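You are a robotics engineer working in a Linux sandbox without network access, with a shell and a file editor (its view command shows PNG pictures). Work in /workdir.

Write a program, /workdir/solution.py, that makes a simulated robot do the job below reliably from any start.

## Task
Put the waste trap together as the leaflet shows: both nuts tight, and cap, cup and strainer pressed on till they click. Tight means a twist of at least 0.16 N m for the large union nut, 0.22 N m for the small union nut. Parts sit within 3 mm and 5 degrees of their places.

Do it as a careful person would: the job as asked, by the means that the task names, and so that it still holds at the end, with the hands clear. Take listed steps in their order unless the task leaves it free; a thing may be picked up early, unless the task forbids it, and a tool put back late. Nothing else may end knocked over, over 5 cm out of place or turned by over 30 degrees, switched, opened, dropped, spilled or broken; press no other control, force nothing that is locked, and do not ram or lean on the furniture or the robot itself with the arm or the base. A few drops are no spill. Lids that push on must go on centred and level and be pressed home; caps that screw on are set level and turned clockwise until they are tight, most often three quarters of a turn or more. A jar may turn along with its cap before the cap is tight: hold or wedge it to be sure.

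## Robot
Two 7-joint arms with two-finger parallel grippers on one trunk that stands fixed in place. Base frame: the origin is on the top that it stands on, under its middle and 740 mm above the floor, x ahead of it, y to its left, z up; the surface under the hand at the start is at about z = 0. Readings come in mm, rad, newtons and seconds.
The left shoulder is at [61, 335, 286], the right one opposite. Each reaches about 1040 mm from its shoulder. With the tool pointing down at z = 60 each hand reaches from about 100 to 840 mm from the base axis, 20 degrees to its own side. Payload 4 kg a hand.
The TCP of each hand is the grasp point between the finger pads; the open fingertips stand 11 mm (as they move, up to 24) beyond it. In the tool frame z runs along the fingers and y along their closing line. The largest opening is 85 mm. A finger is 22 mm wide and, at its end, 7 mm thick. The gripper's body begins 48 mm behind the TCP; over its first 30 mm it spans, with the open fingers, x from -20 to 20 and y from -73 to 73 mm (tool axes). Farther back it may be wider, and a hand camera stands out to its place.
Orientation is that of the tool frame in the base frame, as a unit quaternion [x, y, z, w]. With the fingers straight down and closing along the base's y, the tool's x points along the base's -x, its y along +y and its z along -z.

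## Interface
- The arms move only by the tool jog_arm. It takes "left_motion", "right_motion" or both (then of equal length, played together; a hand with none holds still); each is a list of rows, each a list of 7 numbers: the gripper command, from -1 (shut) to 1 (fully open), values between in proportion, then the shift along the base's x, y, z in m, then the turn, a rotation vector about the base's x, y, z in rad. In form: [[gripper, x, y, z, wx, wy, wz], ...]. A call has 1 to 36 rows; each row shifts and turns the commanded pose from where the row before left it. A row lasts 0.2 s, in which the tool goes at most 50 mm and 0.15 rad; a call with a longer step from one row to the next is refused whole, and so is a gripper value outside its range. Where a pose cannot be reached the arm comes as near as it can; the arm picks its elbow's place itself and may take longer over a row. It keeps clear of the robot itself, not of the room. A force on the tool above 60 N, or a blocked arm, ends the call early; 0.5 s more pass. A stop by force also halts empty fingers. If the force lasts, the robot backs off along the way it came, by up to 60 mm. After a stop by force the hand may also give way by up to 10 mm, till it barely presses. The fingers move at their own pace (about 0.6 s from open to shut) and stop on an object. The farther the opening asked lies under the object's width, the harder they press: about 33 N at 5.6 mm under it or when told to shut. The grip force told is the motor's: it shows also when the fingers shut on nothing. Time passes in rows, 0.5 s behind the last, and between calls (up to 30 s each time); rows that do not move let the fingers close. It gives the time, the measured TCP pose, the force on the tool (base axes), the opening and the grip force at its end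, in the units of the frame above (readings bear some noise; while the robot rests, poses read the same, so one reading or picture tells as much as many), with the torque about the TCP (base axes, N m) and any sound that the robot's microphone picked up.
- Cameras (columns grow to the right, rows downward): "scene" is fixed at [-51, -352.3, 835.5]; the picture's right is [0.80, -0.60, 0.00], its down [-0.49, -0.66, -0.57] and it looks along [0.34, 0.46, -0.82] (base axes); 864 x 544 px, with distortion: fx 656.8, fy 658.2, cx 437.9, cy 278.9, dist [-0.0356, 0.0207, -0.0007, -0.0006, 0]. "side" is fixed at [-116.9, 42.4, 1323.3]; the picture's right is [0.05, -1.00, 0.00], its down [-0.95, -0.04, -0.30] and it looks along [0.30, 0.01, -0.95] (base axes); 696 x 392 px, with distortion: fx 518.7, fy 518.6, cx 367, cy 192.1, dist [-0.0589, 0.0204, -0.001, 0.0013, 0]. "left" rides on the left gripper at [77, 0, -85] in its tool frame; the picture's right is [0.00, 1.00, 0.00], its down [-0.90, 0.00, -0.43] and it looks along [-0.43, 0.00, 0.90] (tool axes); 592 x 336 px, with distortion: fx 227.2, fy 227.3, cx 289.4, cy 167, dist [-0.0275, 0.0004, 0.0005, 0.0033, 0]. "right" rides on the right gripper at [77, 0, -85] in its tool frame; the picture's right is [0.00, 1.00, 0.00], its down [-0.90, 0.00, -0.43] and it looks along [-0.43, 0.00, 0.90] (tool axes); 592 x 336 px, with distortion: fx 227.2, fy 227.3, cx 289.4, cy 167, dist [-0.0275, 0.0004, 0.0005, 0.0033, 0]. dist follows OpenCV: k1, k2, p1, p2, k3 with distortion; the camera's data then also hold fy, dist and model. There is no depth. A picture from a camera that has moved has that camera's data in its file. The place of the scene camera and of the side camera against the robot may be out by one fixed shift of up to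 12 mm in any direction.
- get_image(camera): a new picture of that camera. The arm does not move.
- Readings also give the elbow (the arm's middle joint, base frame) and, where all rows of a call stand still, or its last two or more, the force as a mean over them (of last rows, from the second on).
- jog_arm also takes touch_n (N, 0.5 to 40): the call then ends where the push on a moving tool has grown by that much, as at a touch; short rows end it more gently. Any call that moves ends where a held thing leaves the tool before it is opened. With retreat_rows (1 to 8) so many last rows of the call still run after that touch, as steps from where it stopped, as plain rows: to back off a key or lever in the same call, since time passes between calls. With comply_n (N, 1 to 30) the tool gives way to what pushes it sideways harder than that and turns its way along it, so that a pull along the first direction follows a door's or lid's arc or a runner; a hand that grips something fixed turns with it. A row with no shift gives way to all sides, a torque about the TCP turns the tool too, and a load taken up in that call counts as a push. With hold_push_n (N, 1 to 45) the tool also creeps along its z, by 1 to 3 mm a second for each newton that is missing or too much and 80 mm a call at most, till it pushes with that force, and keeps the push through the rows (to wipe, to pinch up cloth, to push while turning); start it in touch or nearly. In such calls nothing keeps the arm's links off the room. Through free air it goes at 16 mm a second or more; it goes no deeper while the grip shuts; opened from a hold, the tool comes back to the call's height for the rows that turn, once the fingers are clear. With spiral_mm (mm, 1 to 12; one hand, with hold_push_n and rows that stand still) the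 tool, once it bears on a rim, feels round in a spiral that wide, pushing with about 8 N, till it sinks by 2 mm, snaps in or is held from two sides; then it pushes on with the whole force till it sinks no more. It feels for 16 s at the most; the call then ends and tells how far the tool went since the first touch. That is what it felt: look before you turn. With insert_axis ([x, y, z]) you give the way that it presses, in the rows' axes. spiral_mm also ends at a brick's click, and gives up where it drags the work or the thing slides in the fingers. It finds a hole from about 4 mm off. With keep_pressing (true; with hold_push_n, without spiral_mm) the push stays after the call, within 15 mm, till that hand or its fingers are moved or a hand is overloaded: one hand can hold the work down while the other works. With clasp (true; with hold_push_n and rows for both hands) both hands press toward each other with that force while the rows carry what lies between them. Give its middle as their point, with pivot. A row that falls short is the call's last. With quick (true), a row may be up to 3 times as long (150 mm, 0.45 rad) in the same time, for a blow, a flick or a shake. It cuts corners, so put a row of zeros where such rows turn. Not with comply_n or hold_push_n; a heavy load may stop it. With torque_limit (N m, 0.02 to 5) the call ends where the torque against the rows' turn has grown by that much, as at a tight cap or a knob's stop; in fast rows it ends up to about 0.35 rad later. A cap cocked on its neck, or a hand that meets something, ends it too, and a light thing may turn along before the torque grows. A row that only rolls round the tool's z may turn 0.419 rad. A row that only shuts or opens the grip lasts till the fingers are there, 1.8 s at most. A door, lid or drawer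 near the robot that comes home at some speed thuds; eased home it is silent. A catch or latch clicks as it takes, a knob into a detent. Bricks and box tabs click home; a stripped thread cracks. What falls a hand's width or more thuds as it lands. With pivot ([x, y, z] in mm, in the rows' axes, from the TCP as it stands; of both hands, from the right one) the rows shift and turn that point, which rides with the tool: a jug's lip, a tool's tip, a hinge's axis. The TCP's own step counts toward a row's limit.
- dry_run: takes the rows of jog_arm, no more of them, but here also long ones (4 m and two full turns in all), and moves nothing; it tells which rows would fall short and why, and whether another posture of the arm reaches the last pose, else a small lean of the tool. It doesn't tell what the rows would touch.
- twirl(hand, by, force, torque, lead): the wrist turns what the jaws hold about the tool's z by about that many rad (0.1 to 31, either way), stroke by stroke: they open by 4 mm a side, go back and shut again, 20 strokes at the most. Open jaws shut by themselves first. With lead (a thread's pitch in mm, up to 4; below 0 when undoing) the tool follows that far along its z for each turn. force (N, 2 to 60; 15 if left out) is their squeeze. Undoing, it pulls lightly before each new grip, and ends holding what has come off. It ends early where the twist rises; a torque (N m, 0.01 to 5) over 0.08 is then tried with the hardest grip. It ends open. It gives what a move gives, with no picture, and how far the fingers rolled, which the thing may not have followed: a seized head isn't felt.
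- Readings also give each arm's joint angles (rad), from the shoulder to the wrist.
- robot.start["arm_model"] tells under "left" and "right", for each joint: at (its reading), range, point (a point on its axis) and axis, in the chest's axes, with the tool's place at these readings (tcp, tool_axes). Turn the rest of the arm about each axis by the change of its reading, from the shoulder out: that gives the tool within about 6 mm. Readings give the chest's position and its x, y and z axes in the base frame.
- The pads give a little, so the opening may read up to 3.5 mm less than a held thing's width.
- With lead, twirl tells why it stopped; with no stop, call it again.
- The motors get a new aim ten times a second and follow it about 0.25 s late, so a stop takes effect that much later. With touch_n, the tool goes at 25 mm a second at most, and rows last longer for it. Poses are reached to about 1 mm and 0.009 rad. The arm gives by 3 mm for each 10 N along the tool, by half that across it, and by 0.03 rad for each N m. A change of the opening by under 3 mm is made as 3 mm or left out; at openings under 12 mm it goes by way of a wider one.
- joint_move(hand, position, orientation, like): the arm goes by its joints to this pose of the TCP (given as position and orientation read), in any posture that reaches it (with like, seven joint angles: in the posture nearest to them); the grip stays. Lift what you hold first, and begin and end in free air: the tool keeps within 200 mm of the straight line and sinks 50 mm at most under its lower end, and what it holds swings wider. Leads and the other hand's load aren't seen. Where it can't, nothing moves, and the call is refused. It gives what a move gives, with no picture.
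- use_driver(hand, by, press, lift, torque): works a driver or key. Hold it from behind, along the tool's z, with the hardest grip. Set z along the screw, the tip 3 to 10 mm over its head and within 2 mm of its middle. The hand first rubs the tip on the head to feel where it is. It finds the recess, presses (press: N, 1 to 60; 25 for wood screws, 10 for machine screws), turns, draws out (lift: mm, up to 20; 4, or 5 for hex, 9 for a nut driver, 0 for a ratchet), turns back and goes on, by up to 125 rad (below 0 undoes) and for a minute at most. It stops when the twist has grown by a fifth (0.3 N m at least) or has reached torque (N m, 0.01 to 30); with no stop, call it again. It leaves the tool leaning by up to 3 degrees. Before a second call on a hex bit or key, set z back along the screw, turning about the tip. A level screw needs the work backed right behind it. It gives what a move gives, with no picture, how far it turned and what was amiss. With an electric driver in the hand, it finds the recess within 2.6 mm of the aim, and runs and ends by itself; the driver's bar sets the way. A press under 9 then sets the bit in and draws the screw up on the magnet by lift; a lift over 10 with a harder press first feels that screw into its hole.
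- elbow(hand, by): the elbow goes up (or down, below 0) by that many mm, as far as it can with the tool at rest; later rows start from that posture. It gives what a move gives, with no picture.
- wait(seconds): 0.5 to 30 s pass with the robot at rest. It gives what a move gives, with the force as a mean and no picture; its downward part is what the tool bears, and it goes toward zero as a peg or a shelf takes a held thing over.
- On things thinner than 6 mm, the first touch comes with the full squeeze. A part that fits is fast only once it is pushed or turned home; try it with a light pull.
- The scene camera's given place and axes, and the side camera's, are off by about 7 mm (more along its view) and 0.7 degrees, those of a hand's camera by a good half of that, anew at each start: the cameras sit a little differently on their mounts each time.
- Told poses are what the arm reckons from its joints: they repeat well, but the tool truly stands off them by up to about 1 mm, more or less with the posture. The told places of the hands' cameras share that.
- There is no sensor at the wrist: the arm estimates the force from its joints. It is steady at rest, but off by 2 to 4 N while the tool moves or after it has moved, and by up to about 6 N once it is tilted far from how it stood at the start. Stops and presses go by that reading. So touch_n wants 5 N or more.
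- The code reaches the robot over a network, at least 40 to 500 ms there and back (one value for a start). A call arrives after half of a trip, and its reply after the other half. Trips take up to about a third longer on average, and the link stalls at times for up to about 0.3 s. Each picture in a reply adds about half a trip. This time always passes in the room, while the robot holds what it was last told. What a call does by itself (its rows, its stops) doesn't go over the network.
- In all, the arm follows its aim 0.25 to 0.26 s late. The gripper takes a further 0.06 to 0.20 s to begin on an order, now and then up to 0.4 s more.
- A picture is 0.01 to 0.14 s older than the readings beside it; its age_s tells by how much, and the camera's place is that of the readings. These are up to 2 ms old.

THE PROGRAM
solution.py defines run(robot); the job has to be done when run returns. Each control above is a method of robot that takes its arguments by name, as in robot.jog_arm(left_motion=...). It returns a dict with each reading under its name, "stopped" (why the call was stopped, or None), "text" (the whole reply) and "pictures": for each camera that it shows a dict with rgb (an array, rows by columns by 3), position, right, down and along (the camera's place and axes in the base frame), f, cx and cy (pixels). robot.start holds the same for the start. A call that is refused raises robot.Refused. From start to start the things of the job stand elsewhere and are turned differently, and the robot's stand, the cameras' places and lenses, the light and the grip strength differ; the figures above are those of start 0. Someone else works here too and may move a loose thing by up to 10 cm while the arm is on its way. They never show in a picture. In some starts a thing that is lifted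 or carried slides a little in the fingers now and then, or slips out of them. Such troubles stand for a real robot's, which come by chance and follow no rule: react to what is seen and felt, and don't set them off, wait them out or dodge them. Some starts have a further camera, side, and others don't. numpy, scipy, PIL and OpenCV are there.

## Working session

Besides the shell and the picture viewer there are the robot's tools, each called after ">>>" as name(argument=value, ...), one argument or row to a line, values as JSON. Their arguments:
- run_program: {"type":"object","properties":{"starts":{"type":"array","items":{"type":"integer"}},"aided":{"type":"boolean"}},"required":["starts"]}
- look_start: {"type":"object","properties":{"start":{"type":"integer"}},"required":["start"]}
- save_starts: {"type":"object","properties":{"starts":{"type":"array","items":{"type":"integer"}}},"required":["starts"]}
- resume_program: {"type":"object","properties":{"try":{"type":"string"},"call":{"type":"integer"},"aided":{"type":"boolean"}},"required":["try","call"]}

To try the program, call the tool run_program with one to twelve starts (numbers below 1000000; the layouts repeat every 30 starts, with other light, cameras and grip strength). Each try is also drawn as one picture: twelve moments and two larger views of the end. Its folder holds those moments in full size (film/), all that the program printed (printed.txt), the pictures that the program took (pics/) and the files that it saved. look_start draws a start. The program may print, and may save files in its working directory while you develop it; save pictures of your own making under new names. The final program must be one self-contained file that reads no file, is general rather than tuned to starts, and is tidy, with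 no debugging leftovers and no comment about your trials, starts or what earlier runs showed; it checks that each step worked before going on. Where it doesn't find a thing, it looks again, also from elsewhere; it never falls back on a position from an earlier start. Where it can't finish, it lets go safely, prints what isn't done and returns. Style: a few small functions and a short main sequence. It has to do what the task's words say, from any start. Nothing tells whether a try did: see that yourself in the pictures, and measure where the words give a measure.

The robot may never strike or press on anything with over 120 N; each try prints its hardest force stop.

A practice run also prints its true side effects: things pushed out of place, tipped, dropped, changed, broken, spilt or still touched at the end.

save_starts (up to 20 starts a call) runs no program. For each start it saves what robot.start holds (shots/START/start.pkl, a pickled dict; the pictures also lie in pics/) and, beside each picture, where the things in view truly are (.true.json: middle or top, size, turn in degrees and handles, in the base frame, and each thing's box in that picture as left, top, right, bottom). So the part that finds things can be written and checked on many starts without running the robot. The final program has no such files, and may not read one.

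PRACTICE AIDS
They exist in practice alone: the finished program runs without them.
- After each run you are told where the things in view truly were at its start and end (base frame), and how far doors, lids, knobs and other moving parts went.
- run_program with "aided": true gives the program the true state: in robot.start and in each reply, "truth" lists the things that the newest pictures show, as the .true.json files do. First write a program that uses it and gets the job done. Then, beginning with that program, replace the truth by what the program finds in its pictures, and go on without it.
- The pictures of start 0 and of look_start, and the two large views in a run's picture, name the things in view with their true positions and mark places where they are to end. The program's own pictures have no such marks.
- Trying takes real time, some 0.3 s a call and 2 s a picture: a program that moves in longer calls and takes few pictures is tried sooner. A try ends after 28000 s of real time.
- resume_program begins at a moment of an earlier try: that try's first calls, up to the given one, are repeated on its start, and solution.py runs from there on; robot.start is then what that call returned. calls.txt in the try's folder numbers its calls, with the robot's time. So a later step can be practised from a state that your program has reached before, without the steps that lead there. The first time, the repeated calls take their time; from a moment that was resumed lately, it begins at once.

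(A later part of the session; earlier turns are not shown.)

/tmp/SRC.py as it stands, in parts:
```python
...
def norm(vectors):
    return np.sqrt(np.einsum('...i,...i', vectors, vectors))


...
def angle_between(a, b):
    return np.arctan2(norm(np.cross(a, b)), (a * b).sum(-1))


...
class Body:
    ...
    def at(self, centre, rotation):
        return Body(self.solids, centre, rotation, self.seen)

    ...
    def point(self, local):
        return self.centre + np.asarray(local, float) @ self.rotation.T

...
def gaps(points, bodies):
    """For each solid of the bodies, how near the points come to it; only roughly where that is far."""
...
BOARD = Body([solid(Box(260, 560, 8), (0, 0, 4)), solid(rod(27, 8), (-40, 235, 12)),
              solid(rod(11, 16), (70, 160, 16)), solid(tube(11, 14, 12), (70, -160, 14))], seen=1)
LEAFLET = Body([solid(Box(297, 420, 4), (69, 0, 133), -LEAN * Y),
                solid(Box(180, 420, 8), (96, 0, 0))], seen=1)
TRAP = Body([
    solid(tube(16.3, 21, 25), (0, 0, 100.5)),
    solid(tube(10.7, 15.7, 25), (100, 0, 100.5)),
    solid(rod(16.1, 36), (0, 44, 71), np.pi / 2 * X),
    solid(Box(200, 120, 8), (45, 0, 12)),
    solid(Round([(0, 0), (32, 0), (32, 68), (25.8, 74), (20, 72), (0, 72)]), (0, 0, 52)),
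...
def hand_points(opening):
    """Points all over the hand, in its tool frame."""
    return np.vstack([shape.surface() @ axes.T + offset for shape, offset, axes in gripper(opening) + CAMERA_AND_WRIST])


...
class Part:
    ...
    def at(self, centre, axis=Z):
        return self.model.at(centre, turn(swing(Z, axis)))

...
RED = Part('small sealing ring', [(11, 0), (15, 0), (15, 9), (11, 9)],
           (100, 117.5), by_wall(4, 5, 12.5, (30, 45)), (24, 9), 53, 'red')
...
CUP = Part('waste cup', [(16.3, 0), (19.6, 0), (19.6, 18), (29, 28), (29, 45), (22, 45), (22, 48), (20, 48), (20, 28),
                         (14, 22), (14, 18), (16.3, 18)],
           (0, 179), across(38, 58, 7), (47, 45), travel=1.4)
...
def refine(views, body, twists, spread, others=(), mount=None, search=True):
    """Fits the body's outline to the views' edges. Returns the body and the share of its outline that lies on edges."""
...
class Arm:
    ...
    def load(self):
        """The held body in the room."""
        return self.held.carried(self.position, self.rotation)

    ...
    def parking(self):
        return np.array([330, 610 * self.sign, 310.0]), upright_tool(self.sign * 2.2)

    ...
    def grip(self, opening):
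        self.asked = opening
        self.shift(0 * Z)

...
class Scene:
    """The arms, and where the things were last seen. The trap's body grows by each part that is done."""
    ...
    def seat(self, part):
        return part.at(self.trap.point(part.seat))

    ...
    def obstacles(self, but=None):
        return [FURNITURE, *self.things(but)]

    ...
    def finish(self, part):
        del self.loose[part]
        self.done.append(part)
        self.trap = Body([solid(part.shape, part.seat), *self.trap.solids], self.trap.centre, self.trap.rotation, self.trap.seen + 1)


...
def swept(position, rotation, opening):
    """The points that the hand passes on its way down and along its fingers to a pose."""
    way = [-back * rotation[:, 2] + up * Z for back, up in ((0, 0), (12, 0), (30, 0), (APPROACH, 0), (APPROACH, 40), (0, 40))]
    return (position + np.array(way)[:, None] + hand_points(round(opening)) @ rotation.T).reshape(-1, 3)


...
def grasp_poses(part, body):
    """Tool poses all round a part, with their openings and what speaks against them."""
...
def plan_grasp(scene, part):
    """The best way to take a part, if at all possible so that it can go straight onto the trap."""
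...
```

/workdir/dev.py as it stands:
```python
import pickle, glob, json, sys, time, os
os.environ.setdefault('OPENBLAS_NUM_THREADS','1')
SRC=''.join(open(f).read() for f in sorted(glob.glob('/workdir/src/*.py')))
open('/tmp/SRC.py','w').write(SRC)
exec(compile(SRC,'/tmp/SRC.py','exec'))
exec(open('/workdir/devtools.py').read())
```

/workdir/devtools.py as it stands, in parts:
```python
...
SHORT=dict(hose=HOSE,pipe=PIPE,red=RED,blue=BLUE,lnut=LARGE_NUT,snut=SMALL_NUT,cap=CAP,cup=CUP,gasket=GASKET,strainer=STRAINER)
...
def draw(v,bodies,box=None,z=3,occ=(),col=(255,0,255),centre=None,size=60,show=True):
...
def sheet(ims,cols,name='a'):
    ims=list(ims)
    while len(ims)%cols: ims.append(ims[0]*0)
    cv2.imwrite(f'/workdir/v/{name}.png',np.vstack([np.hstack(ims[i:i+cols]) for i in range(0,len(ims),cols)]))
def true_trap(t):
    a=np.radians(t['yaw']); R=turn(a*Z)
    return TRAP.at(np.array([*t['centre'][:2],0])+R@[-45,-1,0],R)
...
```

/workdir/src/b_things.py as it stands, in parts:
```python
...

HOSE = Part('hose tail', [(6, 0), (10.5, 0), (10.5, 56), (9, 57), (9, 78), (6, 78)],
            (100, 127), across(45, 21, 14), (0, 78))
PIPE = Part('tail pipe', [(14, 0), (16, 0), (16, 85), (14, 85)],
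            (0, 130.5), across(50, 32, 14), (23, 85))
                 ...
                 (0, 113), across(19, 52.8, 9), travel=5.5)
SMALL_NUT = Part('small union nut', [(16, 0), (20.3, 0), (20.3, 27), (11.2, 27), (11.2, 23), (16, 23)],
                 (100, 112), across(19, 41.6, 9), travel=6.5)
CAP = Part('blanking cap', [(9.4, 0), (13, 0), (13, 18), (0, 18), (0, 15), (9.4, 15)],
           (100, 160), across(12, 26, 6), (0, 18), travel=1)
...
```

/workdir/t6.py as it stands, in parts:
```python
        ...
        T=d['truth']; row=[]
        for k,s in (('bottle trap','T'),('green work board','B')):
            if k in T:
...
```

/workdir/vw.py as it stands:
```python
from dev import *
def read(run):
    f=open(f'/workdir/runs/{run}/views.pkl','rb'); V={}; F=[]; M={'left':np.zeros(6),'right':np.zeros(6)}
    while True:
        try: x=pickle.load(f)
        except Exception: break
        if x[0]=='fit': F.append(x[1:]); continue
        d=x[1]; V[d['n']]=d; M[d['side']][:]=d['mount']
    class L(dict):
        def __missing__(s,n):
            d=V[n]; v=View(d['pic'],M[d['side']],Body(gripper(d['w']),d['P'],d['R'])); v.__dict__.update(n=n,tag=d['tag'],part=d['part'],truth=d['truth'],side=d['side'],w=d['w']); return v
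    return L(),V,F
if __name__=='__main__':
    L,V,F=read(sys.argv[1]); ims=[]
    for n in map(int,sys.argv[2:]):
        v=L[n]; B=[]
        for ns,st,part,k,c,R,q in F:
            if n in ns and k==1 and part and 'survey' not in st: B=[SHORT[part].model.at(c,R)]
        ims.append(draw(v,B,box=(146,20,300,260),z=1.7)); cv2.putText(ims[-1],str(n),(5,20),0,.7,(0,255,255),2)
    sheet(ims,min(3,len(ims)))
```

```bash
cd /workdir; ./sm 043_start77 cap 30 200; grep -n "find_parts" runs/043_start77/log.txt | head -2 | cut -c1-600; ./lgp 043_start77 cap 40 200 | grep -E "refine|view"
```

```text
 623.6 < offset (251.37, -147.71, 1.57)
 623.6 < plan_grasp G(right [ 283.6 -349.9 27.1] slant 45 open 42 [ 0.82 0.87 2.42 -1.05 0.7 0.18])
 634.5 view 65 ([287.0, -367.0, 13.0], 90)
 638.9 < plan_grasp G(right [ 283.6 -351.4 26. ] slant 45 open 42 [ 0.82 0.88 2.43 -1.07 0.7 0.2 ])
 656.4 view 68 ([365.0, -164.0, 204.0], 180)
 658.1 > lower cap [call 238]
 678.5 ! lower it does not go on
 679.5 < plan_parking ([ 354.5 -240. 34.2], [-0. -1. -0. -0.7 -0. 0.7 -0.7 0. -0.7])
 695.3 < offset (104.83, -139.00, 1.57)
 695.3 < plan_grasp G(right [ 354.9 -240.9 33.9] slant 45 open 42 [-0.4 0.84 2.28 1.16 0.79 0.03])
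 702.2 view 69 ([355.0, -224.0, 21.0], 90)
 704.8 < plan_grasp G(right [ 354.5 -239.6 33.8] slant 45 open 42 [-0.4 0.84 2.29 1.17 0.79 0.02])
 725.9 view 72 ([366.0, -165.0, 203.0], 179)
 728.3 > lower cap [call 259]
 748.6 ! lower it does not go on
 749.6 < plan_parking ([341.1 77.6 33. ], [ 0.7 -0.3 0.7 -0.2 -1. -0.2 0.7 0. -0.7])
 762.6 < offset (196.79, -143.00, 0.00)
 762.6 < plan_grasp G(right [355. 75. 38.2] slant 0 open 42 [ 0.95 0.78 1.64 0. 0.72 -0.29])
 766.9 view 73 ([354.0, 75.0, 17.0], 180)
 771.1 < plan_grasp G(right [354. 75.8 38.2] slant 0 open 42 [ 0.95 0.79 1.63 0. 0.72 -0.36])
 783.3 view 76 ([339.0, -122.0, 204.0], 180)
 784.6 > lower cap [call 279]
 805.1 ! lower it does not go on
 806.2 < plan_parking ([ 357.5 -223.3 39. ], [ 0.7 0.7 0. 0.7 -0.7 0. 0. 0. -1. ])
 813.4 < offset (104.61, -143.00, 0.01)
 813.4 < plan_grasp G(right [ 355. -224.9 38.2] slant 0 open 42 [ 0.36 0.54 2.28 -0.02 0.32 -0.44])
 816.6 view 77 ([356.0, -225.0, 17.0], 180)
 820.8 < plan_grasp G(right [ 355.9 -224.9 38.2] slant 0 open 42 [0.36 0.54 2.28 0. 0.32 1.4 ])
 832.1 view 80 ([341.0, -121.0, 205.0], 180)
 833.8 view 81 ([342.0, -124.0, 205.0], 174)
56:  97.8   < find_parts {strainer:<[ 357.3 -298.8   27. ] t0.0>, red:<[ 420.3 -370.6    4.5] t0.0>, blue:<[342.4 100.1  12.5] t0.0>, pipe:<[456.4 112.5  50.5] t0.0>, cap:<[ 286.5 -367.5   12.3] t90.0>, gasket:<[296.6 167.8  18.5] t0.0>, snut:<[ 293.9 -212.8   21.5] t0.0>, hose:<[ 432.8 -256.6   47. ] t0.0>, lnut:<[200.9 127.2  21. ] t13.7>, cup:<[406.7 205.6  32. ] t0.0>}
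 634.5 view 65 ([287.0, -367.0, 13.0], 90) T[339.2, -21. , 0. ] -89.0
 638.9 view 66 ([287.0, -367.0, 13.0], 90) T[339.2, -21. , 0. ] -89.0
 638.9 refine v[65, 66] solids 1 <[ 286.3 -367. 13.1] t90.0> d[-0.2 0.4 0.8] rot[-0.1 -0. 0.5] q 0.53 
 638.9 refine v[65, 66] solids 1 <[ 288.3 -365.6 12.9] t24.2> d[ 0.1 0.2 -1.2] rot[ 2.6 -0.4 0.4] q 0.38 
 638.9 refine v[65, 66] solids 1 <[ 288.3 -365.6 12.8] t155.6> d[ 0.1 0.2 -1.2] rot[ 2.7 -0.6 0.4] q 0.27 
 638.9 refine v[65, 66] solids 1 <[ 288.4 -365.6 13.1] t23.1> d[ 0.2 0.1 -0.3] rot[ 3.9 -0.9 0.5] q 0.38 
 638.9 refine v[65, 66] solids 1 <[ 286.3 -365.7 11.3] t160.9> d[-1.9 0.1 -2.2] rot[2.9 9.8 3.5] q 0.26 
 638.9 refine v[65, 66] solids 1 <[ 288.3 -365.6 12.9] t24.1> d[ 0.1 0.2 -0.7] rot[4.6 0.4 1.3] q 0.38 
 638.9 refine v[65, 66] solids 1 <[ 288.4 -365.5 12.9] t156.0> d[ 0.2 0.2 -0.7] rot[4.4 0.3 1.1] q 0.27 
 646.1 view 67 ([287.0, -367.0, 13.0], 90) T[339.2, -21. , 0. ] -89.0
 646.1 refine v[65, 66, 67] solids 1 <[ 286.2 -367. 13. ] t89.8> d[-0.1 -0. -0.1] rot[ 0.2 0. -0.1] q 0.62 
 656.4 view 68 ([365.0, -164.0, 204.0], 180) T[339.2, -21. , 0. ] -89.0
 656.4 refine v[68] solids 1 <[ 364. -164.6 204.5] t0.6> d[-0.7 0.1 1. ] rot[0.5 0.3 0. ] q 0.79 
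 656.4 refine v[68] solids 1 <[ 364. -164.6 204.5] t0.7> d[-0.7 0.1 1. ] rot[0.5 0.3 0. ] q 0.79 
 656.4 refine v[68] solids 13 <[339.2 -21.3 0. ] t0.0> d[-0.1 0.5 0. ] rot[0. 0. 0.3] q 0.51 
```

```bash
cd /workdir; cat > t7.py <<'E'
from vw import *
def crop(run,n,size=24,z=6,gain=2.5):
    L,V,F=R[run]; v=L[n]; t=v.truth.get('blanking cap')
    c=np.array(t['centre'],float); d=norm(v.eye-c); s=int(size*227/d)
    im=draw(v,[],centre=c,size=s,z=140/s)
    im=cv2.resize(im,(280,280)); im=np.clip(255*(im/255.)**0.5*1.3,0,255).astype(np.uint8)
    cv2.putText(im,f'{run[-2:]}:{n} t{t["tilt"]}',(5,20),0,.6,(0,255,255),2); return im
R={r:read(r) for r in ('043_start77','043_start87','043_start68')}
ims=[crop('043_start77',n) for n in (65,66,67,68,69,70,71,73,74,75,76)]
for r in ('043_start87','043_start68'):
    ns=[n for n,d in R[r][1].items() if d['part']=='cap' and 'blanking cap' in d['truth'] and 'inspect' not in d['tag'] and 'search' not in d['tag']]
    ims+=[crop(r,n) for n in ns[-4:]]
sheet(ims,5)
E
python t7.py
```

```text
(no output)
```

View /workdir/v/a.png

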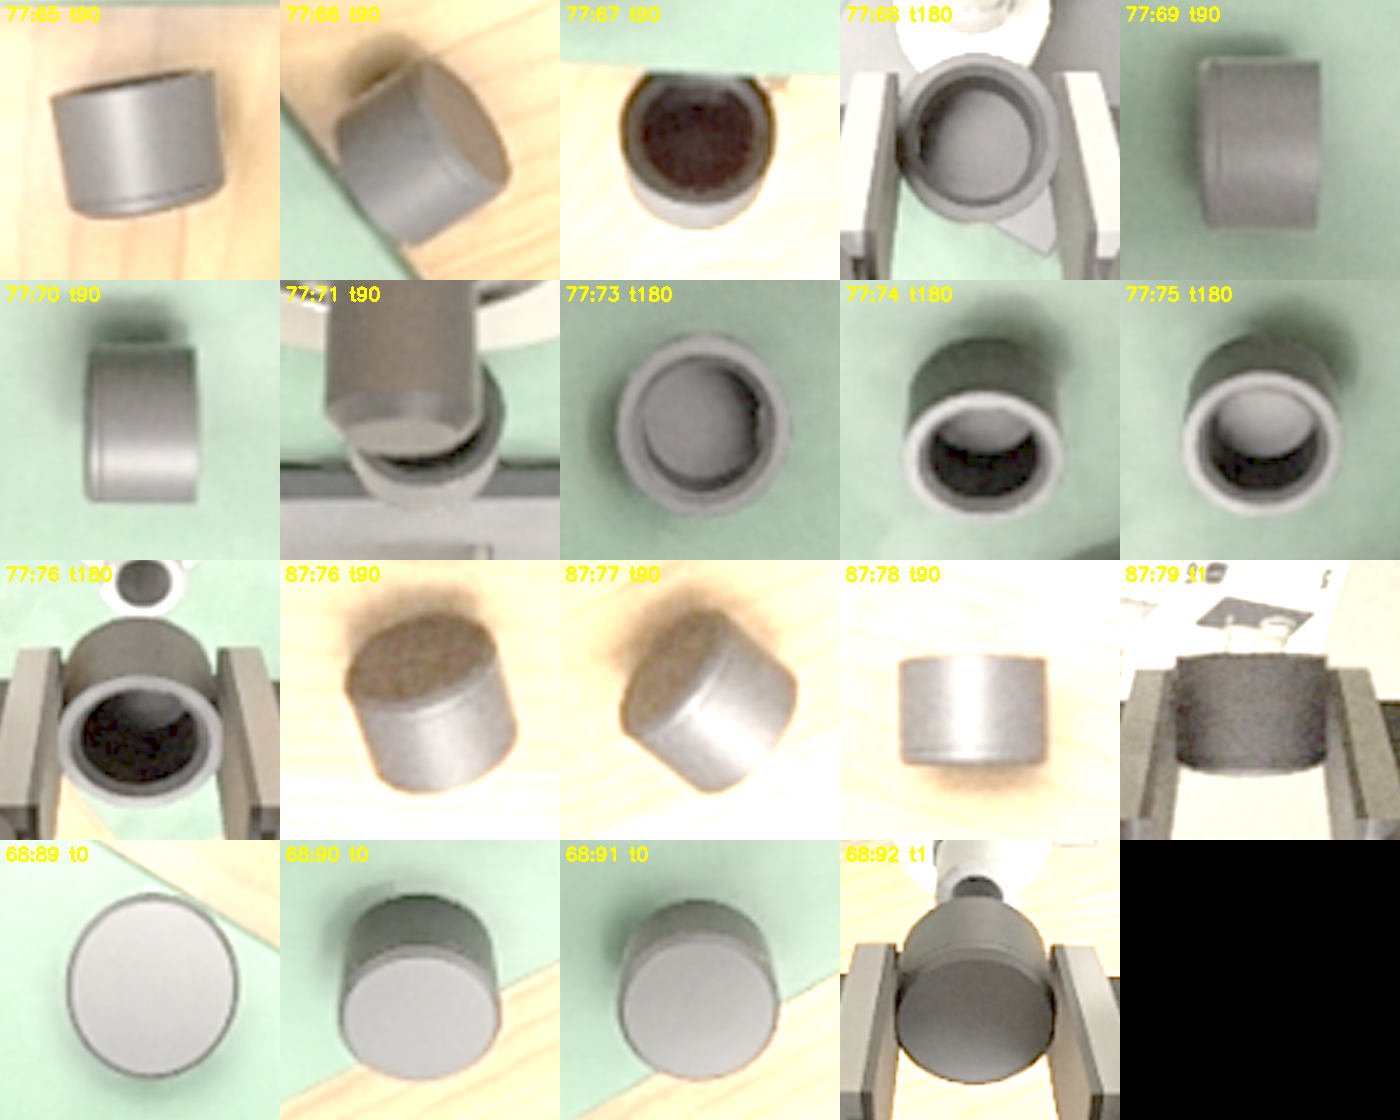

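```bash
cd /workdir; ./sm 043_start63 strainer 24 200; ./lgp 043_start63 strainer 400 200 | grep -E "refine.*solids 1 |slipped" | head -14;  echo; ./lgp 043_start67 blue 34 200; grep -h -B4 "left the tool" runs/043_*/log.txt | grep -vE "refine|view|<" | cut -c1-170 | sed 's/  */ /g' | head -60
```

```text
 878.4 < offset (359.67, -190.00, 0.00)
 878.4 < plan_grasp G(right [ 392.3 -221.8 44.7] slant 0 open 31 [ 0.33 0.56 2.16 -0. 0.41 -1.24])
 884.7 view 102 ([393.0, -219.0, 19.0], 0)
 889.1 < plan_grasp G(right [ 392.5 -220.1 44.7] slant 0 open 31 [0.33 0.56 2.16 0. 0.42 0.86])
 903.2 . r [246.3 76.5 272.6] f [-0.6 -0.7 0.1] w 0.0 34.2 ['heard: thud', 'row 15: the held thing left the tool; SYNC']
 903.2 ! line_up it slipped out of the fingers
 905.4 > inspect strainer [call 349]
 907.3 view 105 ([316.0, -11.0, 26.0], 140)
 917.9 < offset (1.62, -4.06, 0.03)
 917.9 > press strainer [call 355]
 930.0 > inspect strainer [call 360]
 941.4 < offset (1.15, -4.90, 0.07)
 941.4 < plan_grasp G(right [263.6 111.9 233.8] slant 4 open 31 [ 1.11 0.46 1.5 0.06 1.14 -0.96])
 952.2 < plan_grasp G(right [262.7 110.8 232.5] slant 6 open 31 [ 1.11 0.43 1.56 0.07 1.06 -0.62])
 965.0 > inspect strainer [call 376]
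 977.1 < offset (1.26, -5.20, 0.08)
 977.1 > press strainer [call 382]
 988.6 > inspect strainer [call 387]
 998.5 < offset (1.80, -3.40, 0.01)
 998.5 < plan_grasp G(right [262.5 114.5 231.3] slant 1 open 31 [ 1.15 0.49 1.46 -0.01 1.19 1.59])
1006.7 < plan_grasp G(right [261.9 111.3 232.9] slant 5 open 31 [ 1.13 0.43 1.56 0.03 1.07 -0.33])
1020.0 > inspect strainer [call 405]
1032.0 < offset (1.41, -5.72, 0.09)
1032.0 > press strainer [call 411]
 889.1 refine v[102, 103] solids 1 <[ 392.5 -220.1 18.4] t0.3> d[ 0.2 1.7 -0.6] rot[-0.2 0.2 -0. ] q 0.60 
 889.1 refine v[102, 103] solids 1 <[ 392.5 -220.1 18.4] t0.3> d[ 0.2 -0.2 -0.6] rot[ 1.4 1.6 -0. ] q 0.60 
 889.1 refine v[102, 103] solids 1 <[ 392.2 -219.9 13.4] t171.1> d[-0.1 -0. -5.6] rot[-1.5 -6.8 0.1] q 0.42 
 889.1 refine v[102, 103] solids 1 <[ 392.5 -220.1 18.4] t0.3> d[ 0.1 -0.2 -0.6] rot[ 1.4 1.4 -0. ] q 0.60 
 889.1 refine v[102, 103] solids 1 <[ 392.2 -220. 13.5] t171.0> d[-0.2 -0.1 -5.5] rot[-1.3 -7.3 0.1] q 0.42 
 889.1 refine v[102, 103] solids 1 <[ 392.5 -220.1 18.4] t0.3> d[ 0.1 -0.2 -0.6] rot[ 1.6 1.7 -0. ] q 0.60 
 889.1 refine v[102, 103] solids 1 <[ 392.2 -219.9 13.5] t170.9> d[-0.2 -0. -5.5] rot[-1.8 -6.8 0. ] q 0.42 
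 893.2 refine v[102, 103, 104] solids 1 <[ 392.3 -219.9 18.5] t0.4> d[-0.2 0.2 -0.5] rot[-0.3 0.3 0. ] q 0.60 
 903.2 ! line_up it slipped out of the fingers
 903.2 ! put_on it slipped out of the fingers
 903.2 ! advance it slipped out of the fingers
 917.9 refine v[105, 106, 107] solids 1 <[262.1 114.5 204.9] t1.5> d[-1.6 0.3 -4.1] rot[ 1. -1.2 0. ] q 0.36 
 917.9 refine v[105, 106, 107] solids 1 <[262. 114.3 204.8] t2.5> d[ 1. -0.5 -2.1] rot[ 2. -1.4 -0. ] q 0.36 
 917.9 refine v[105, 106, 107] solids 1 <[262.5 114.1 200.6] t178.1> d[ 1.5 -0.7 -6.3] rot[ 0.9 -1.6 -0. ] q 0.35 

 294.0 > install blue [call 123]
 294.0 < offset (278.86, -108.63, 0.20)
 294.0 < engaged False
 294.0 > advance blue True [call 123]
 294.0 > pick_up blue [call 123]
 294.0 < plan_grasp G(left [498.1 308.3 32.6] slant 11 open 24 [ 0.04 0.77 1.73 -0.2 0.79 -0.63])
 299.4 . l [512.9 367.6 78.5] f [0.2 0.8 1. ] w 85.2 0.1 
 299.4 view 41 ([483.0, 316.0, 9.0], 13) T[345., 74., 0.] -90.0
 304.2 . l [518.1 315.6 79.3] f [ 0.4 0.4 -0.1] w 85.2 0.1 
 304.2 view 42 ([483.0, 316.0, 9.0], 13) T[345., 74., 0.] -90.0
 304.2 > confirm blue [call 127]
 304.2 refine v[41, 42] solids 1 <[482.2 315. 9.9] t10.5> d[-0.5 -1. 1. ] rot[ 1.8 0.2 -0.3] q 0.68 
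 304.2 refine v[41, 42] solids 1 <[482.2 315. 9.9] t169.6> d[ 0.1 -0.1 -0.1] rot[-1.1 -0.8 0.2] q 0.68 
 304.2 refine v[41, 42] solids 1 <[482.2 315. 9.9] t10.5> d[ 0. 0. -0.] rot[ 0.1 -1.1 0.1] q 0.68 
 304.2 refine v[41, 42] solids 1 <[482.2 315. 9.9] t10.5> d[-0. -0.1 0. ] rot[-0.4 0.5 0. ] q 0.68 
 304.2 < agreement 0.69
 304.2 < plan_grasp G(left [496. 305.1 33.7] slant 10 open 24 [ 0.01 0.76 1.73 -0.16 0.79 -0.55])
 308.0 . l [502.9 311.6 87.8] f [-0.1 0.1 1.2] w 24.4 0.0 
 308.0 view 43 ([483.0, 316.0, 9.0], 13) T[345., 74., 0.] -90.0
 308.0 > confirm blue [call 129]
 308.0 refine v[41, 42, 43] solids 1 <[482.3 315. 9.8] t11.6> d[ 0.1 -0. -0.1] rot[-0.7 0.8 0. ] q 0.65 
 308.0 < agreement 0.64
 311.5 . l [496.4 305.4 33.4] f [0. 0.3 0.9] w 24.4 0.0 
 312.9 . l [496.2 305.4 33.3] f [-0.3 0.2 1.3] w 8.0 35.6 
 314.0 . l [496.7 305.5 55.1] f [ 0. 0.2 -0.4] w 0.0 26.6 ['row 3: the held thing left the tool; SYNC']
 314.0 ! pick_up it slipped out of the fingers
 314.0 ! advance it slipped out of the fingers
 314.0 > recover blue [call 132]
 315.1 . l [496.7 305.6 55.1] f [-0.2 0. -0.6] w 10.0 0.0 
 316.3 . l [501.3 308.9 85.5] f [ 0.8 0.5 -0.3] w 10.0 0.0 
 316.3 > search [496.7 305.5 55.1] [call 134]
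 318.5 . l [443.9 275.2 189.1] f [ 0.7 -0.4 0.7] w 85.2 0.1 
 318.5 view 44 ([386.0, 253.0, 13.0], 0) T[345., 74., 0.] -90.0
 323.3 . l [497.2 270.9 189.9] f [ 0.1 -0.3 0.2] w 85.2 0.1 
 278.3 . l [ 341.1 -153. 62.5] f [0.5 1.9 0.6] w 3.9 38.5 q3 0.5 q7 -2.1 
 278.3 > put_on red [call 102]
 278.3 > set_down red [call 102]
 279.6 . l [ 320.7 -162.7 68.1] f [ 1.6 3.6 -0.4] w 0.0 34.8 q3 0.5 q7 -2.1 ['stopped in row 3 (left hand): the held thing left the tool; the commanded pose is no
--
 404.2 . l [ 329.3 -111.3 62.5] f [ 1.3 2.3 -0.2] w 3.9 39.1 q3 -1.2 q7 1.3 
 404.2 > put_on red [call 153]
 404.2 > set_down red [call 153]
 405.8 . l [ 328.2 -109.3 67. ] f [ 1.9 2.1 -0.2] w 0.0 34.8 q3 -1.2 q7 1.3 ['stopped in row 3 (left hand): the held thing left the tool; the commanded pose is no
--
 721.0 . r [404.9 318.3 57.5] f [ 0.4 -1. -0.6] w 58.0 42.8 q3 -0.3 q7 0.5 
 722.3 . r [404. 318.2 82.1] f [ 0.7 -0.1 -2. ] w 58.0 43.5 q3 -0.3 q7 0.5 
 722.3 > put_on cup [call 265]
 722.3 > line_up cup [-0.7 0.7 -0.2 0.7 0.7 0.2 0.3 0. -1. ] [call 265]
 724.2 . r [404.6 319.2 195.2] f [ 0.4 -1.3 0.8] w 0.0 31.8 q3 -0.3 q7 0.5 ['stopped in row 4 (right hand): the held thing left the tool; the commanded pose is now 
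--
 803.8 > press cup [call 295]
 805.8 . r [263.3 114.7 251.4] f [-0.7 0.6 -1.9] w 47.3 0.1 q3 -0.5 q7 1.3 
 808.0 . r [263.7 115. 222.3] f [ 0. -0.4 2.4] w 47.3 0.1 q3 -0.4 q7 1.3 
 810.7 . r [263.9 115.3 220.4] f [-1.9 -7. 34.3] w 48.9 11.1 q3 -0.4 q7 1.3 ['heard: snap']
 811.7 . r [262.6 113.9 228.2] f [-0.5 0.2 -0.9] w 46.0 0.1 q3 -0.5 q7 1.3 ['stopped in row 2 (right hand): the held thing left the tool; the commanded pose is now t
--
 898.1 . r [ 392.6 -220.1 44.7] f [-0.6 0.9 -0.1] w 14.8 42.4 q3 0.4 q7 -0.4 
 899.5 . r [ 392.8 -220.5 69.6] f [ 0.3 1.4 -0.1] w 14.8 42.6 q3 0.4 q7 -0.4 
 899.5 > put_on strainer [call 346]
 899.5 > line_up strainer [ 1. 0.3 0. 0.3 -1. 0. 0. 0. -1. ] [call 346]
 903.2 . r [246.3 76.5 272.6] f [-0.6 -0.7 0.1] w 0.0 34.2 q3 0.3 q7 -0.9 ['heard: thud', 'stopped in row 15 (right hand): the held thing left the tool; the comman
--
 311.5 . l [496.4 305.4 33.4] f [0. 0.3 0.9] w 24.4 0.0 q3 0.4 q7 -0.2 
 312.9 . l [496.2 305.4 33.3] f [-0.3 0.2 1.3] w 8.0 35.6 q3 0.4 q7 -0.2 
 314.0 . l [496.7 305.5 55.1] f [ 0. 0.2 -0.4] w 0.0 26.6 q3 0.5 q7 -0.2 ['stopped in row 3 (left hand): the held thing left the tool; the commanded pose is now th
--
1206.9 > press cup [call 326]
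1209.3 . l [347.5 81.9 253. ] f [ 0.6 -1.5 0.3] w 47.3 0.1 q3 0.0 q7 -1.5 
1211.9 . l [347.6 81.6 223. ] f [ 0.9 -1.6 2.5] w 47.3 0.3 q3 -0.0 q7 -1.5 ["stopped in row 7 (left hand): the force on the tool changed by as much as was asked; th
1214.8 . l [348.4 80.9 221.3] f [-3.2 3.3 35.1] w 48.4 8.9 q3 0.0 q7 -1.5 ['heard: snap']
1216.0 . l [344.7 83. 237.3] f [-0.7 -2.1 -0.1] w 46.0 0.1 q3 -0.0 q7 -1.5 ['stopped in row 2 (left hand): the held thing left the tool; the commanded pose is now t
--
 688.6 > press cup [call 235]
 691.3 . l [222.7 95.1 249.8] f [0.4 0.3 0. ] w 47.3 0.1 q3 -0.9 q7 1.6 
 693.4 . l [222.8 95.1 224.5] f [0.2 2.3 1.5] w 47.3 0.4 q3 -0.9 q7 1.5 ["stopped in row 6 (left hand): the force on the tool changed by as much as was asked; the co
 696.0 . l [222.9 94.9 220.4] f [-3.7 9. 34.4] w 49.5 13.4 q3 -0.9 q7 1.5 ['heard: snap']
 697.1 . l [223.1 95.4 236.9] f [ 0.3 2. -1.7] w 48.4 0.6 q3 -0.9 q7 1.6 ['stopped in row 2 (left hand): the held thing left the tool; the commanded pose is now th
--
 741.5 > press cup [call 279]
 742.8 . l [288.1 -2.3 252. ] f [ 0.7 1.1 -0.5] w 46.8 0.0 q3 -0.2 q7 -0.8 
 745.1 . l [287.9 -2.5 222.9] f [-0.8 0.8 2.3] w 46.8 0.2 q3 -0.2 q7 -0.8 ["stopped in row 7 (left hand): the force on the tool changed by as much as was asked; th
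 747.7 . l [287.5 -3.8 220.9] f [-5.2 4.3 34.8] w 50.0 9.9 q3 -0.2 q7 -0.8 ['heard: snap']
 748.5 . l [288.5 -0. 232.7] f [-1. 1.8 -1. ] w 46.8 0.0 q3 -0.2 q7 -0.7 ['stopped in row 2 (left hand): the held thing left the tool; the commanded pose is now t
--
 322.6 . l [356.9 82.1 229.7] f [-1. 0.1 -2.3] w 23.5 0.1 q3 0.2 q7 -1.2 
 323.8 . l [356.9 82.2 233.2] f [-0.5 0.1 -2.3] w 34.9 0.1 q3 0.2 q7 -1.2 
 326.1 . l [356.8 81.3 201.6] f [ 0.9 -0.7 -0.2] w 34.9 0.1 q3 0.2 q7 -1.1 ["stopped in row 8 (left hand): the force on the tool changed by as much as was asked; the
 328.6 . l [357.5 80.9 199.3] f [ 0.4 -0.1 9. ] w 36.8 6.2 q3 0.2 q7 -1.1 
 329.4 . l [355.6 83.2 229. ] f [ 0.3 -0.3 -2.9] w 34.9 0.1 q3 0.2 q7 -1.2 ['stopped in row 2 (left hand): the held thing left the tool; the commanded pose is now th
--
 699.8 > press cup [call 289]
 701.1 . l [355.7 80.9 252.3] f [ 0.5 -0.7 -2.1] w 46.8 0.0 q3 -0.5 q7 0.7 
 703.3 . l [356.4 80.7 223.1] f [ 0.2 0.1 -0.8] w 46.8 0.3 q3 -0.5 q7 0.7 ["stopped in row 7 (left hand): the force on the tool changed by as much as was asked; the
 705.9 . l [356.9 80.5 221.3] f [-3.2 6. 34.8] w 48.3 9.4 q3 -0.5 q7 0.7 ['heard: snap']
```

```bash
cd /workdir; cat > pl2.py <<'E'
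from dev import *
class Fake:
    start=pickle.load(open('/workdir/shots/0/start.pkl','rb'))
def state(run,name):
    d=pickle.load(open(f'/workdir/runs/{run}/state_{name}.pkl','rb')); sc=Scene(Fake)
    sc.trap=TRAP.at(*d['trap']); sc.props=[B.at(*x) for B,x in zip((BOARD,LEAFLET),d['props'])]; sc.arm=sc.arms[d['arm']]
    for a,m in zip(sc.arms,d['mounts']): a.mount[:]=m; a.position,a.rotation=a.parking()
    for n in d['done']: sc.loose[SHORT[n]]=0; sc.finish(SHORT[n])
    sc.loose={SHORT[n]:SHORT[n].model.at(*x) for n,x in d['loose'].items()}
    return sc
if __name__=='__main__':
    sc=state('043_start63','red'); body=sc.loose[RED]
    P,R,O,C=grasp_poses(RED,body)
    for i in range(4):
        hand=np.vstack([swept(P[i],R[i],O[i]),P[i]+hand_points(round(RED.grip.width+4))@R[i].T])
        print(np.degrees(angle_between(R[i][:,2],-Z)),O[i],gaps(hand,[body]),gaps(hand,sc.obstacles(RED)).min(), gaps(swept(P[i],R[i],O[i]),[body]))
    t=time.time(); print(plan_grasp(sc,RED)); print(time.time()-t)
    t=time.time(); plan_grasp(sc,CUP); print(time.time()-t)
E
python pl2.py; grep -h "plan_grasp G" runs/04*/log.txt | grep "open 21" | awk '{for(i=1;i<=NF;i++) if($i=="slant") print $(i+1)}' | sort | uniq -c
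```

```text
29.999999999999996 21.0 [0.45] 3.9454117662942556 [0.69]
29.999999999999996 13.0 [0.45] 3.9454117662942556 [0.45]
45.00000000000001 21.0 [2.] -1.9791433395221296 [3.19]
45.00000000000001 13.0 [2.] -1.9791433395221296 [2.89]
Grasp(arm=<dev.Arm object at 0x7f2dfeb2c440>, position=array([ 347.02, -126.3 ,   37.23]), rotation=array([[-0.5 , -0.71, -0.5 ],
       [-0.5 ,  0.71, -0.5 ],
       [ 0.71,  0.  , -0.71]]), opening=21.0)
0.40538597106933594
0.1637582778930664
      1 19
      1 20
      1 21
      1 29
     46 45
```

```bash
cd /workdir; cat > t8.py <<'E'
from vw import *
import collections
Q=collections.defaultdict(list)
for run in sorted(glob.glob('runs/043_*')+glob.glob('runs/040_*')):
    L,V,F=read(run[5:]); seen=set()
    for ns,st,part,k,c,R,q in F:
        if st and st[-1]=='inspect' and k==1 and tuple(ns) not in seen:
            seen.add(tuple(ns)); Q[part].append((round(float(q),2),round(float(c[2]-SHORT[part].seat[2]),1)))
        if st and st[-1]=='line_up' and k==1: Q['load '+part].append(round(float(q),2))
        if st and st[-1]=='track_trap': Q['trap '+str(part)+' '+st[-2]].append(round(float(q),2))
for k,v in sorted(Q.items()): print(k,sorted(v)[:14])
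E
python t8.py
```

```text
blue [(0.43, -4.6), (0.6, 1.5), (0.6, 1.8), (0.61, 1.0), (0.63, 0.9), (0.63, 1.1), (0.64, 1.4), (0.65, 1.2), (0.67, 0.7), (0.67, 1.1), (0.67, 1.1), (0.68, 1.4), (0.7, 0.8), (0.72, 1.1)]
cap [(0.54, -0.7), (0.58, 0.2), (0.6, 0.8), (0.6, 1.2), (0.62, 0.3), (0.64, 0.1), (0.66, 0.3), (0.71, 0.1)]
cup [(0.43, 1.1), (0.43, 1.2), (0.43, 1.2), (0.43, 1.4), (0.43, 1.5), (0.46, 0.8), (0.46, 0.9), (0.46, 1.1), (0.48, 0.4), (0.5, 1.0), (0.51, 1.2)]
gasket [(0.47, 1.1), (0.48, 0.2), (0.49, 1.2), (0.51, -0.2), (0.52, 0.9), (0.53, 0.6), (0.55, 1.2), (0.57, 1.1), (0.58, 0.9), (0.62, 0.9)]
hose [(0.46, 0.5), (0.46, 0.6), (0.51, 0.5), (0.51, 0.7), (0.51, 0.8), (0.53, 0.3), (0.53, 0.8), (0.53, 1.1), (0.54, 0.5), (0.56, 1.3), (0.58, 0.9), (0.58, 1.0), (0.59, 0.8), (0.6, 0.5)]
lnut [(0.38, 0.5), (0.38, 0.6), (0.4, -0.3), (0.4, 0.3), (0.41, 7.1), (0.42, 0.0), (0.42, 0.9), (0.43, 1.1), (0.44, 0.0), (0.48, 0.6), (0.48, 1.1), (0.49, 0.1), (0.5, -0.1), (0.5, 0.2)]
load blue [0.25, 0.3, 0.33, 0.37, 0.38, 0.42, 0.44, 0.45, 0.47, 0.49, 0.49, 0.5, 0.5, 0.5]
load cap [0.19, 0.33, 0.38, 0.54, 0.54, 0.54, 0.54, 0.55, 0.55, 0.55, 0.56, 0.57, 0.57, 0.58]
load cup [0.22, 0.23, 0.28, 0.3, 0.3, 0.34, 0.34, 0.35, 0.36, 0.36, 0.37, 0.39, 0.39, 0.4]
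load gasket [0.31, 0.32, 0.35, 0.37, 0.39, 0.4, 0.4, 0.41, 0.41, 0.41, 0.42, 0.42, 0.42, 0.42]
load hose [0.26, 0.26, 0.28, 0.3, 0.31, 0.32, 0.33, 0.34, 0.34, 0.34, 0.34, 0.34, 0.35, 0.35]
load lnut [0.24, 0.29, 0.35, 0.37, 0.38, 0.38, 0.39, 0.39, 0.4, 0.4, 0.4, 0.4, 0.4, 0.4]
load pipe [0.2, 0.35, 0.38, 0.38, 0.4, 0.4, 0.41, 0.42, 0.42, 0.42, 0.42, 0.43, 0.44, 0.48]
load red [0.29, 0.34, 0.35, 0.35, 0.36, 0.39, 0.39, 0.39, 0.41, 0.41, 0.41, 0.41, 0.43, 0.44]
load snut [0.27, 0.32, 0.34, 0.36, 0.38, 0.38, 0.38, 0.38, 0.39, 0.4, 0.41, 0.43, 0.44, 0.45]
load strainer [0.27, 0.39, 0.45, 0.46, 0.46, 0.47, 0.48, 0.49, 0.5, 0.51, 0.52, 0.53, 0.53, 0.54]
pipe [(0.52, 0.2), (0.52, 0.6), (0.54, 0.3), (0.54, 0.3), (0.56, 0.5), (0.58, 0.1), (0.58, 0.3), (0.58, 0.4), (0.58, 0.5), (0.59, 0.4), (0.59, 0.7), (0.6, 0.5), (0.6, 0.5), (0.6, 0.6)]
red [(0.38, -3.8), (0.4, -8.1), (0.4, -7.0), (0.41, -7.4), (0.42, -6.0), (0.42, -3.1), (0.43, -7.2), (0.43, -4.4), (0.47, -3.3), (0.47, -2.5), (0.54, 1.2), (0.57, 2.0), (0.58, 0.6), (0.58, 1.7)]
snut [(0.39, 1.4), (0.42, 1.8), (0.43, 1.1), (0.43, 1.2), (0.43, 1.9), (0.43, 2.8), (0.44, 2.9), (0.46, 2.0), (0.46, 2.4), (0.46, 2.6), (0.47, 1.7), (0.47, 2.4), (0.48, 2.2)]
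strainer [(0.35, -4.9), (0.36, -4.1), (0.39, -5.2), (0.41, -3.6), (0.43, -5.7), (0.43, -3.4), (0.43, -0.9), (0.45, -1.1), (0.48, -1.2), (0.48, -1.1), (0.48, -0.4), (0.53, -1.0), (0.57, -1.5), (0.57, -1.2)]
trap None survey [0.41, 0.42, 0.43, 0.44, 0.44, 0.44, 0.45, 0.45, 0.45, 0.46, 0.47, 0.47, 0.47, 0.47]
trap blue inspect [0.42, 0.42, 0.43, 0.46, 0.47, 0.47, 0.47, 0.48, 0.48, 0.5, 0.5, 0.51, 0.52, 0.53]
trap blue line_up [0.44, 0.45, 0.46, 0.46, 0.47, 0.47, 0.47, 0.48, 0.5, 0.51, 0.51, 0.54, 0.55, 0.55]
trap blue search [0.4, 0.4, 0.41, 0.42, 0.42]
trap blue survey [0.44, 0.45, 0.46, 0.48]
trap cap inspect [0.42, 0.42, 0.43, 0.43, 0.45, 0.47, 0.48, 0.48]
trap cap line_up [0.36, 0.39, 0.41, 0.43, 0.43, 0.44, 0.46, 0.47, 0.47, 0.48, 0.49, 0.49, 0.5, 0.5]
trap cap search [0.39, 0.4, 0.41, 0.47]
trap cap survey [0.45]
trap cup inspect [0.38, 0.4, 0.4, 0.41, 0.41, 0.42, 0.43, 0.45, 0.46, 0.48, 0.51]
trap cup line_up [0.41, 0.41, 0.43, 0.44, 0.44, 0.45, 0.45, 0.46, 0.47, 0.49, 0.5]
trap cup search [0.34]
trap gasket inspect [0.35, 0.37, 0.37, 0.37, 0.37, 0.38, 0.38, 0.45, 0.46, 0.46]
trap gasket line_up [0.33, 0.35, 0.36, 0.36, 0.37, 0.38, 0.38, 0.39, 0.41, 0.43, 0.43, 0.47]
trap gasket search [0.31, 0.32, 0.32, 0.32]
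trap hose inspect [0.42, 0.42, 0.45, 0.47, 0.47, 0.49, 0.51, 0.51, 0.52, 0.52, 0.52, 0.53, 0.54, 0.55]
trap hose line_up [0.42, 0.43, 0.47, 0.49, 0.5, 0.5, 0.5, 0.52, 0.52, 0.52, 0.53, 0.55, 0.55, 0.55]
trap lnut inspect [0.16, 0.25, 0.26, 0.37, 0.38, 0.4, 0.43, 0.43, 0.43, 0.43, 0.44, 0.45, 0.47, 0.47]
trap lnut line_up [0.47, 0.49, 0.49, 0.5, 0.51, 0.53, 0.53, 0.55, 0.56, 0.56, 0.56, 0.58, 0.59]
trap pipe inspect [0.38, 0.41, 0.41, 0.42, 0.43, 0.44, 0.46, 0.46, 0.48, 0.48, 0.48, 0.49, 0.51, 0.51]
trap pipe line_up [0.44, 0.45, 0.46, 0.48, 0.48, 0.48, 0.49, 0.49, 0.5, 0.5, 0.51, 0.52, 0.52, 0.54]
trap red inspect [0.42, 0.45, 0.46, 0.47, 0.47, 0.47, 0.48, 0.48, 0.49, 0.49, 0.49, 0.49, 0.5, 0.5]
trap red line_up [0.34, 0.46, 0.49, 0.51, 0.51, 0.56, 0.58, 0.58, 0.59, 0.6, 0.6, 0.6, 0.61, 0.62]
trap red search [0.38, 0.39, 0.4, 0.4, 0.4, 0.41, 0.41, 0.46, 0.47, 0.47, 0.48, 0.48]
trap red survey [0.42, 0.42, 0.44, 0.44]
trap snut inspect [0.36, 0.37, 0.39, 0.41, 0.42, 0.43, 0.43, 0.43, 0.44, 0.44, 0.45, 0.46, 0.47]
trap snut line_up [0.41, 0.42, 0.44, 0.46, 0.47, 0.5, 0.5, 0.54, 0.54, 0.56]
trap snut search [0.37, 0.43]
trap strainer inspect [0.38, 0.39, 0.4, 0.41, 0.41, 0.41, 0.41, 0.41, 0.41, 0.41, 0.41, 0.41, 0.48, 0.49]
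trap strainer line_up [0.39, 0.41, 0.41, 0.42, 0.43, 0.43, 0.43, 0.44, 0.45, 0.46, 0.5]
trap strainer search [0.47]
```

```bash
cd /workdir; cat > t9.py <<'E'
from vw import *
ims=[]
for run in sorted(glob.glob('runs/043_*')):
    L,V,F=read(run[5:])
    for name,tube,full in (('red',HOSE,'hose tail'),('blue',PIPE,'tail pipe')):
        ns=[n for n,d in V.items() if d['part']==name and 'line_up' in d['tag'] and 'track_trap' not in d['tag']]
        if not ns: continue
        n=ns[0]; v=L[n]
        tr=[(c,R) for k_,st,part,k,c,R,q in F if k_==[n] and k>1][-1]; ld=[(c,R) for k_,st,part,k,c,R,q in F if k_==[n] and k==1][-1]
        trap=TRAP.at(*tr); load=SHORT[name].model.at(*ld); seat=tube.at(trap.point(tube.seat)); half=tube.shape.half
        leans=np.c_[np.cross(np.eye(3)[:2],half*Z),np.eye(3)[:2]]
        b,q=refine([v],seat,leans,[0.025,0.025],[trap,load])
        d=b.point(half*Z)-seat.point(half*Z); T=v.truth.get(full); TT=true_trap(v.truth['bottle trap'])
        print(run[-2:],name,n,d[:2].round(1),round(q,2),'true tilt',T['tilt'],'true centre-est',(np.array(T['centre'])-b.centre).round(1),'load err',(ld[0]-v.truth[SHORT[name].name]['centre']).round(1))
        im=draw(v,[b],occ=[trap,load],centre=seat.point(half*Z),size=40,z=3); cv2.putText(im,f'{run[-2:]} {q:.2f}',(5,20),0,.6,(0,255,255),2); ims.append(im)
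    for n,d in list(V.items())[::-1]:
        if 'small union nut' in d['truth']: print('   snut',d['truth']['small union nut']); break
sheet(ims,6)
E
python t9.py
```

```text
63 blue 68 [-2.   1.1] 0.68 true tilt 1 true centre-est [ 0.7  2.4 -0.5] load err [-1.5 -0.6 -0.2]
   snut {'name': 'small union nut', 'centre': [155.0, -118.0, 19.0], 'size': [42.0, 42.0, 27.0], 'yaw': 107.0, 'tilt': 16, 'foot_top_z': [-2.0, 39.0]}
67 red 37 [-0.1  0.1] 0.66 true tilt 0 true centre-est [0.4 0.4 0. ] load err [ 1.   2.8 -0.5]
   snut {'name': 'small union nut', 'centre': [345.0, -26.0, 112.0], 'size': [42.0, 42.0, 27.0], 'yaw': 143.0, 'tilt': 0, 'foot_top_z': [99.0, 126.0]}
68 red 37 [ 0.  -0.3] 0.57 true tilt 0 true centre-est [-0.3 -1.8  0. ] load err [-0.2  0.6 -2.2]
68 blue 44 [0.3 0.1] 0.7 true tilt 0 true centre-est [ 1.2 -1.4  0.5] load err [-1.3  0.8 -0. ]
   snut {'name': 'small union nut', 'centre': [253.0, 111.0, 112.0], 'size': [42.0, 42.0, 27.0], 'yaw': 125.0, 'tilt': 0, 'foot_top_z': [99.0, 126.0]}
69 blue 67 [ 0.3 -0.4] 0.66 true tilt 0 true centre-est [ 0.9 -0.3  0.5] load err [-0.7 -0.1  0.6]
   snut {'name': 'small union nut', 'centre': [322.0, -69.0, 22.0], 'size': [42.0, 42.0, 27.0], 'yaw': -83.0, 'tilt': 0, 'foot_top_z': [8.0, 35.0]}
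70 red 37 [-0.2  0.1] 0.69 true tilt 0 true centre-est [-0.4 -0.7  0. ] load err [ 1.5  0.4 -1.5]
70 blue 44 [-1.3 -0.3] 0.6 true tilt 0 true centre-est [0.2 0.  0.5] load err [-0.6  0.9 -0.2]
   snut {'name': 'small union nut', 'centre': [385.0, -27.0, 112.0], 'size': [42.0, 42.0, 27.0], 'yaw': -173.0, 'tilt': 0, 'foot_top_z': [99.0, 126.0]}
71 red 38 [-0.1 -0.1] 0.62 true tilt 0 true centre-est [2.6 0.4 0. ] load err [-2.   0.4 -2.4]
71 blue 45 [-0.8 -0.4] 0.62 true tilt 0 true centre-est [1.7 0.5 0.5] load err [-2.5 -0.3 -0.2]
   snut {'name': 'small union nut', 'centre': [376.0, -17.0, 112.0], 'size': [42.0, 42.0, 27.0], 'yaw': 120.0, 'tilt': 0, 'foot_top_z': [99.0, 126.0]}
73 red 37 [-0.3  0.2] 0.5 true tilt 0 true centre-est [-1.9 -0.7  0. ] load err [-2.2  1.7 -0.6]
73 blue 44 [-0.7 -0.2] 0.53 true tilt 0 true centre-est [-1.2 -0.3  0.5] load err [ 0.2  0.6 -1.7]
   snut {'name': 'small union nut', 'centre': [338.0, 97.0, 112.0], 'size': [42.0, 42.0, 27.0], 'yaw': -47.0, 'tilt': 0, 'foot_top_z': [99.0, 126.0]}
77 red 37 [-0.1 -0.1] 0.63 true tilt 0 true centre-est [ 0.9 -1.   0. ] load err [-1.1  0.3 -2.1]
77 blue 47 [-0.4 -0.1] 0.56 true tilt 0 true centre-est [ 1.1 -0.   0.5] load err [-0.3  0.1 -0.3]
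   snut {'name': 'small union nut', 'centre': [341.0, -121.0, 112.0], 'size': [42.0, 42.0, 27.0], 'yaw': -13.0, 'tilt': 0, 'foot_top_z': [99.0, 126.0]}
80 red 37 [-0.1  0.1] 0.65 true tilt 0 true centre-est [ 1.5 -1.   0. ] load err [-1.7  0.8 -0.6]
80 blue 44 [-0.9 -0.3] 0.68 true tilt 0 true centre-est [2.  0.7 0.5] load err [-2.3 -0.2  0.1]
   snut {'name': 'small union nut', 'centre': [339.0, -25.0, 112.0], 'size': [42.0, 42.0, 27.0], 'yaw': 152.0, 'tilt': 0, 'foot_top_z': [99.0, 126.0]}
85 red 37 [-0.2 -0.1] 0.61 true tilt 0 true centre-est [-2.1 -1.5  0. ] load err [ 1.   1.  -1.6]
85 blue 56 [ 0.  -0.1] 0.62 true tilt 0 true centre-est [-1.3 -1.3  0.5] load err [-0.4  0.2 -1.1]
   snut {'name': 'small union nut', 'centre': [230.0, -187.0, 22.0], 'size': [42.0, 42.0, 27.0], 'yaw': -145.0, 'tilt': 0, 'foot_top_z': [8.0, 35.0]}
87 red 37 [-0.4  0.3] 0.62 true tilt 0 true centre-est [-0.   0.1  0. ] load err [ 0.1 -0.3 -1. ]
87 blue 44 [-0.3 -0.2] 0.6 true tilt 0 true centre-est [0.  0.9 0.5] load err [-0.4 -1.6  0.8]
   snut {'name': 'small union nut', 'centre': [304.0, -18.0, 112.0], 'size': [42.0, 42.0, 27.0], 'yaw': 94.0, 'tilt': 0, 'foot_top_z': [99.0, 126.0]}
89 blue 67 [-1. -0.] 0.7 true tilt 0 true centre-est [-0.1 -1.4  0.5] load err [-0.2  1.8 -0.8]
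   snut {'name': 'small union nut', 'centre': [233.0, -176.0, 22.0], 'size': [42.0, 42.0, 27.0], 'yaw': -47.0, 'tilt': 0, 'foot_top_z': [8.0, 35.0]}
```

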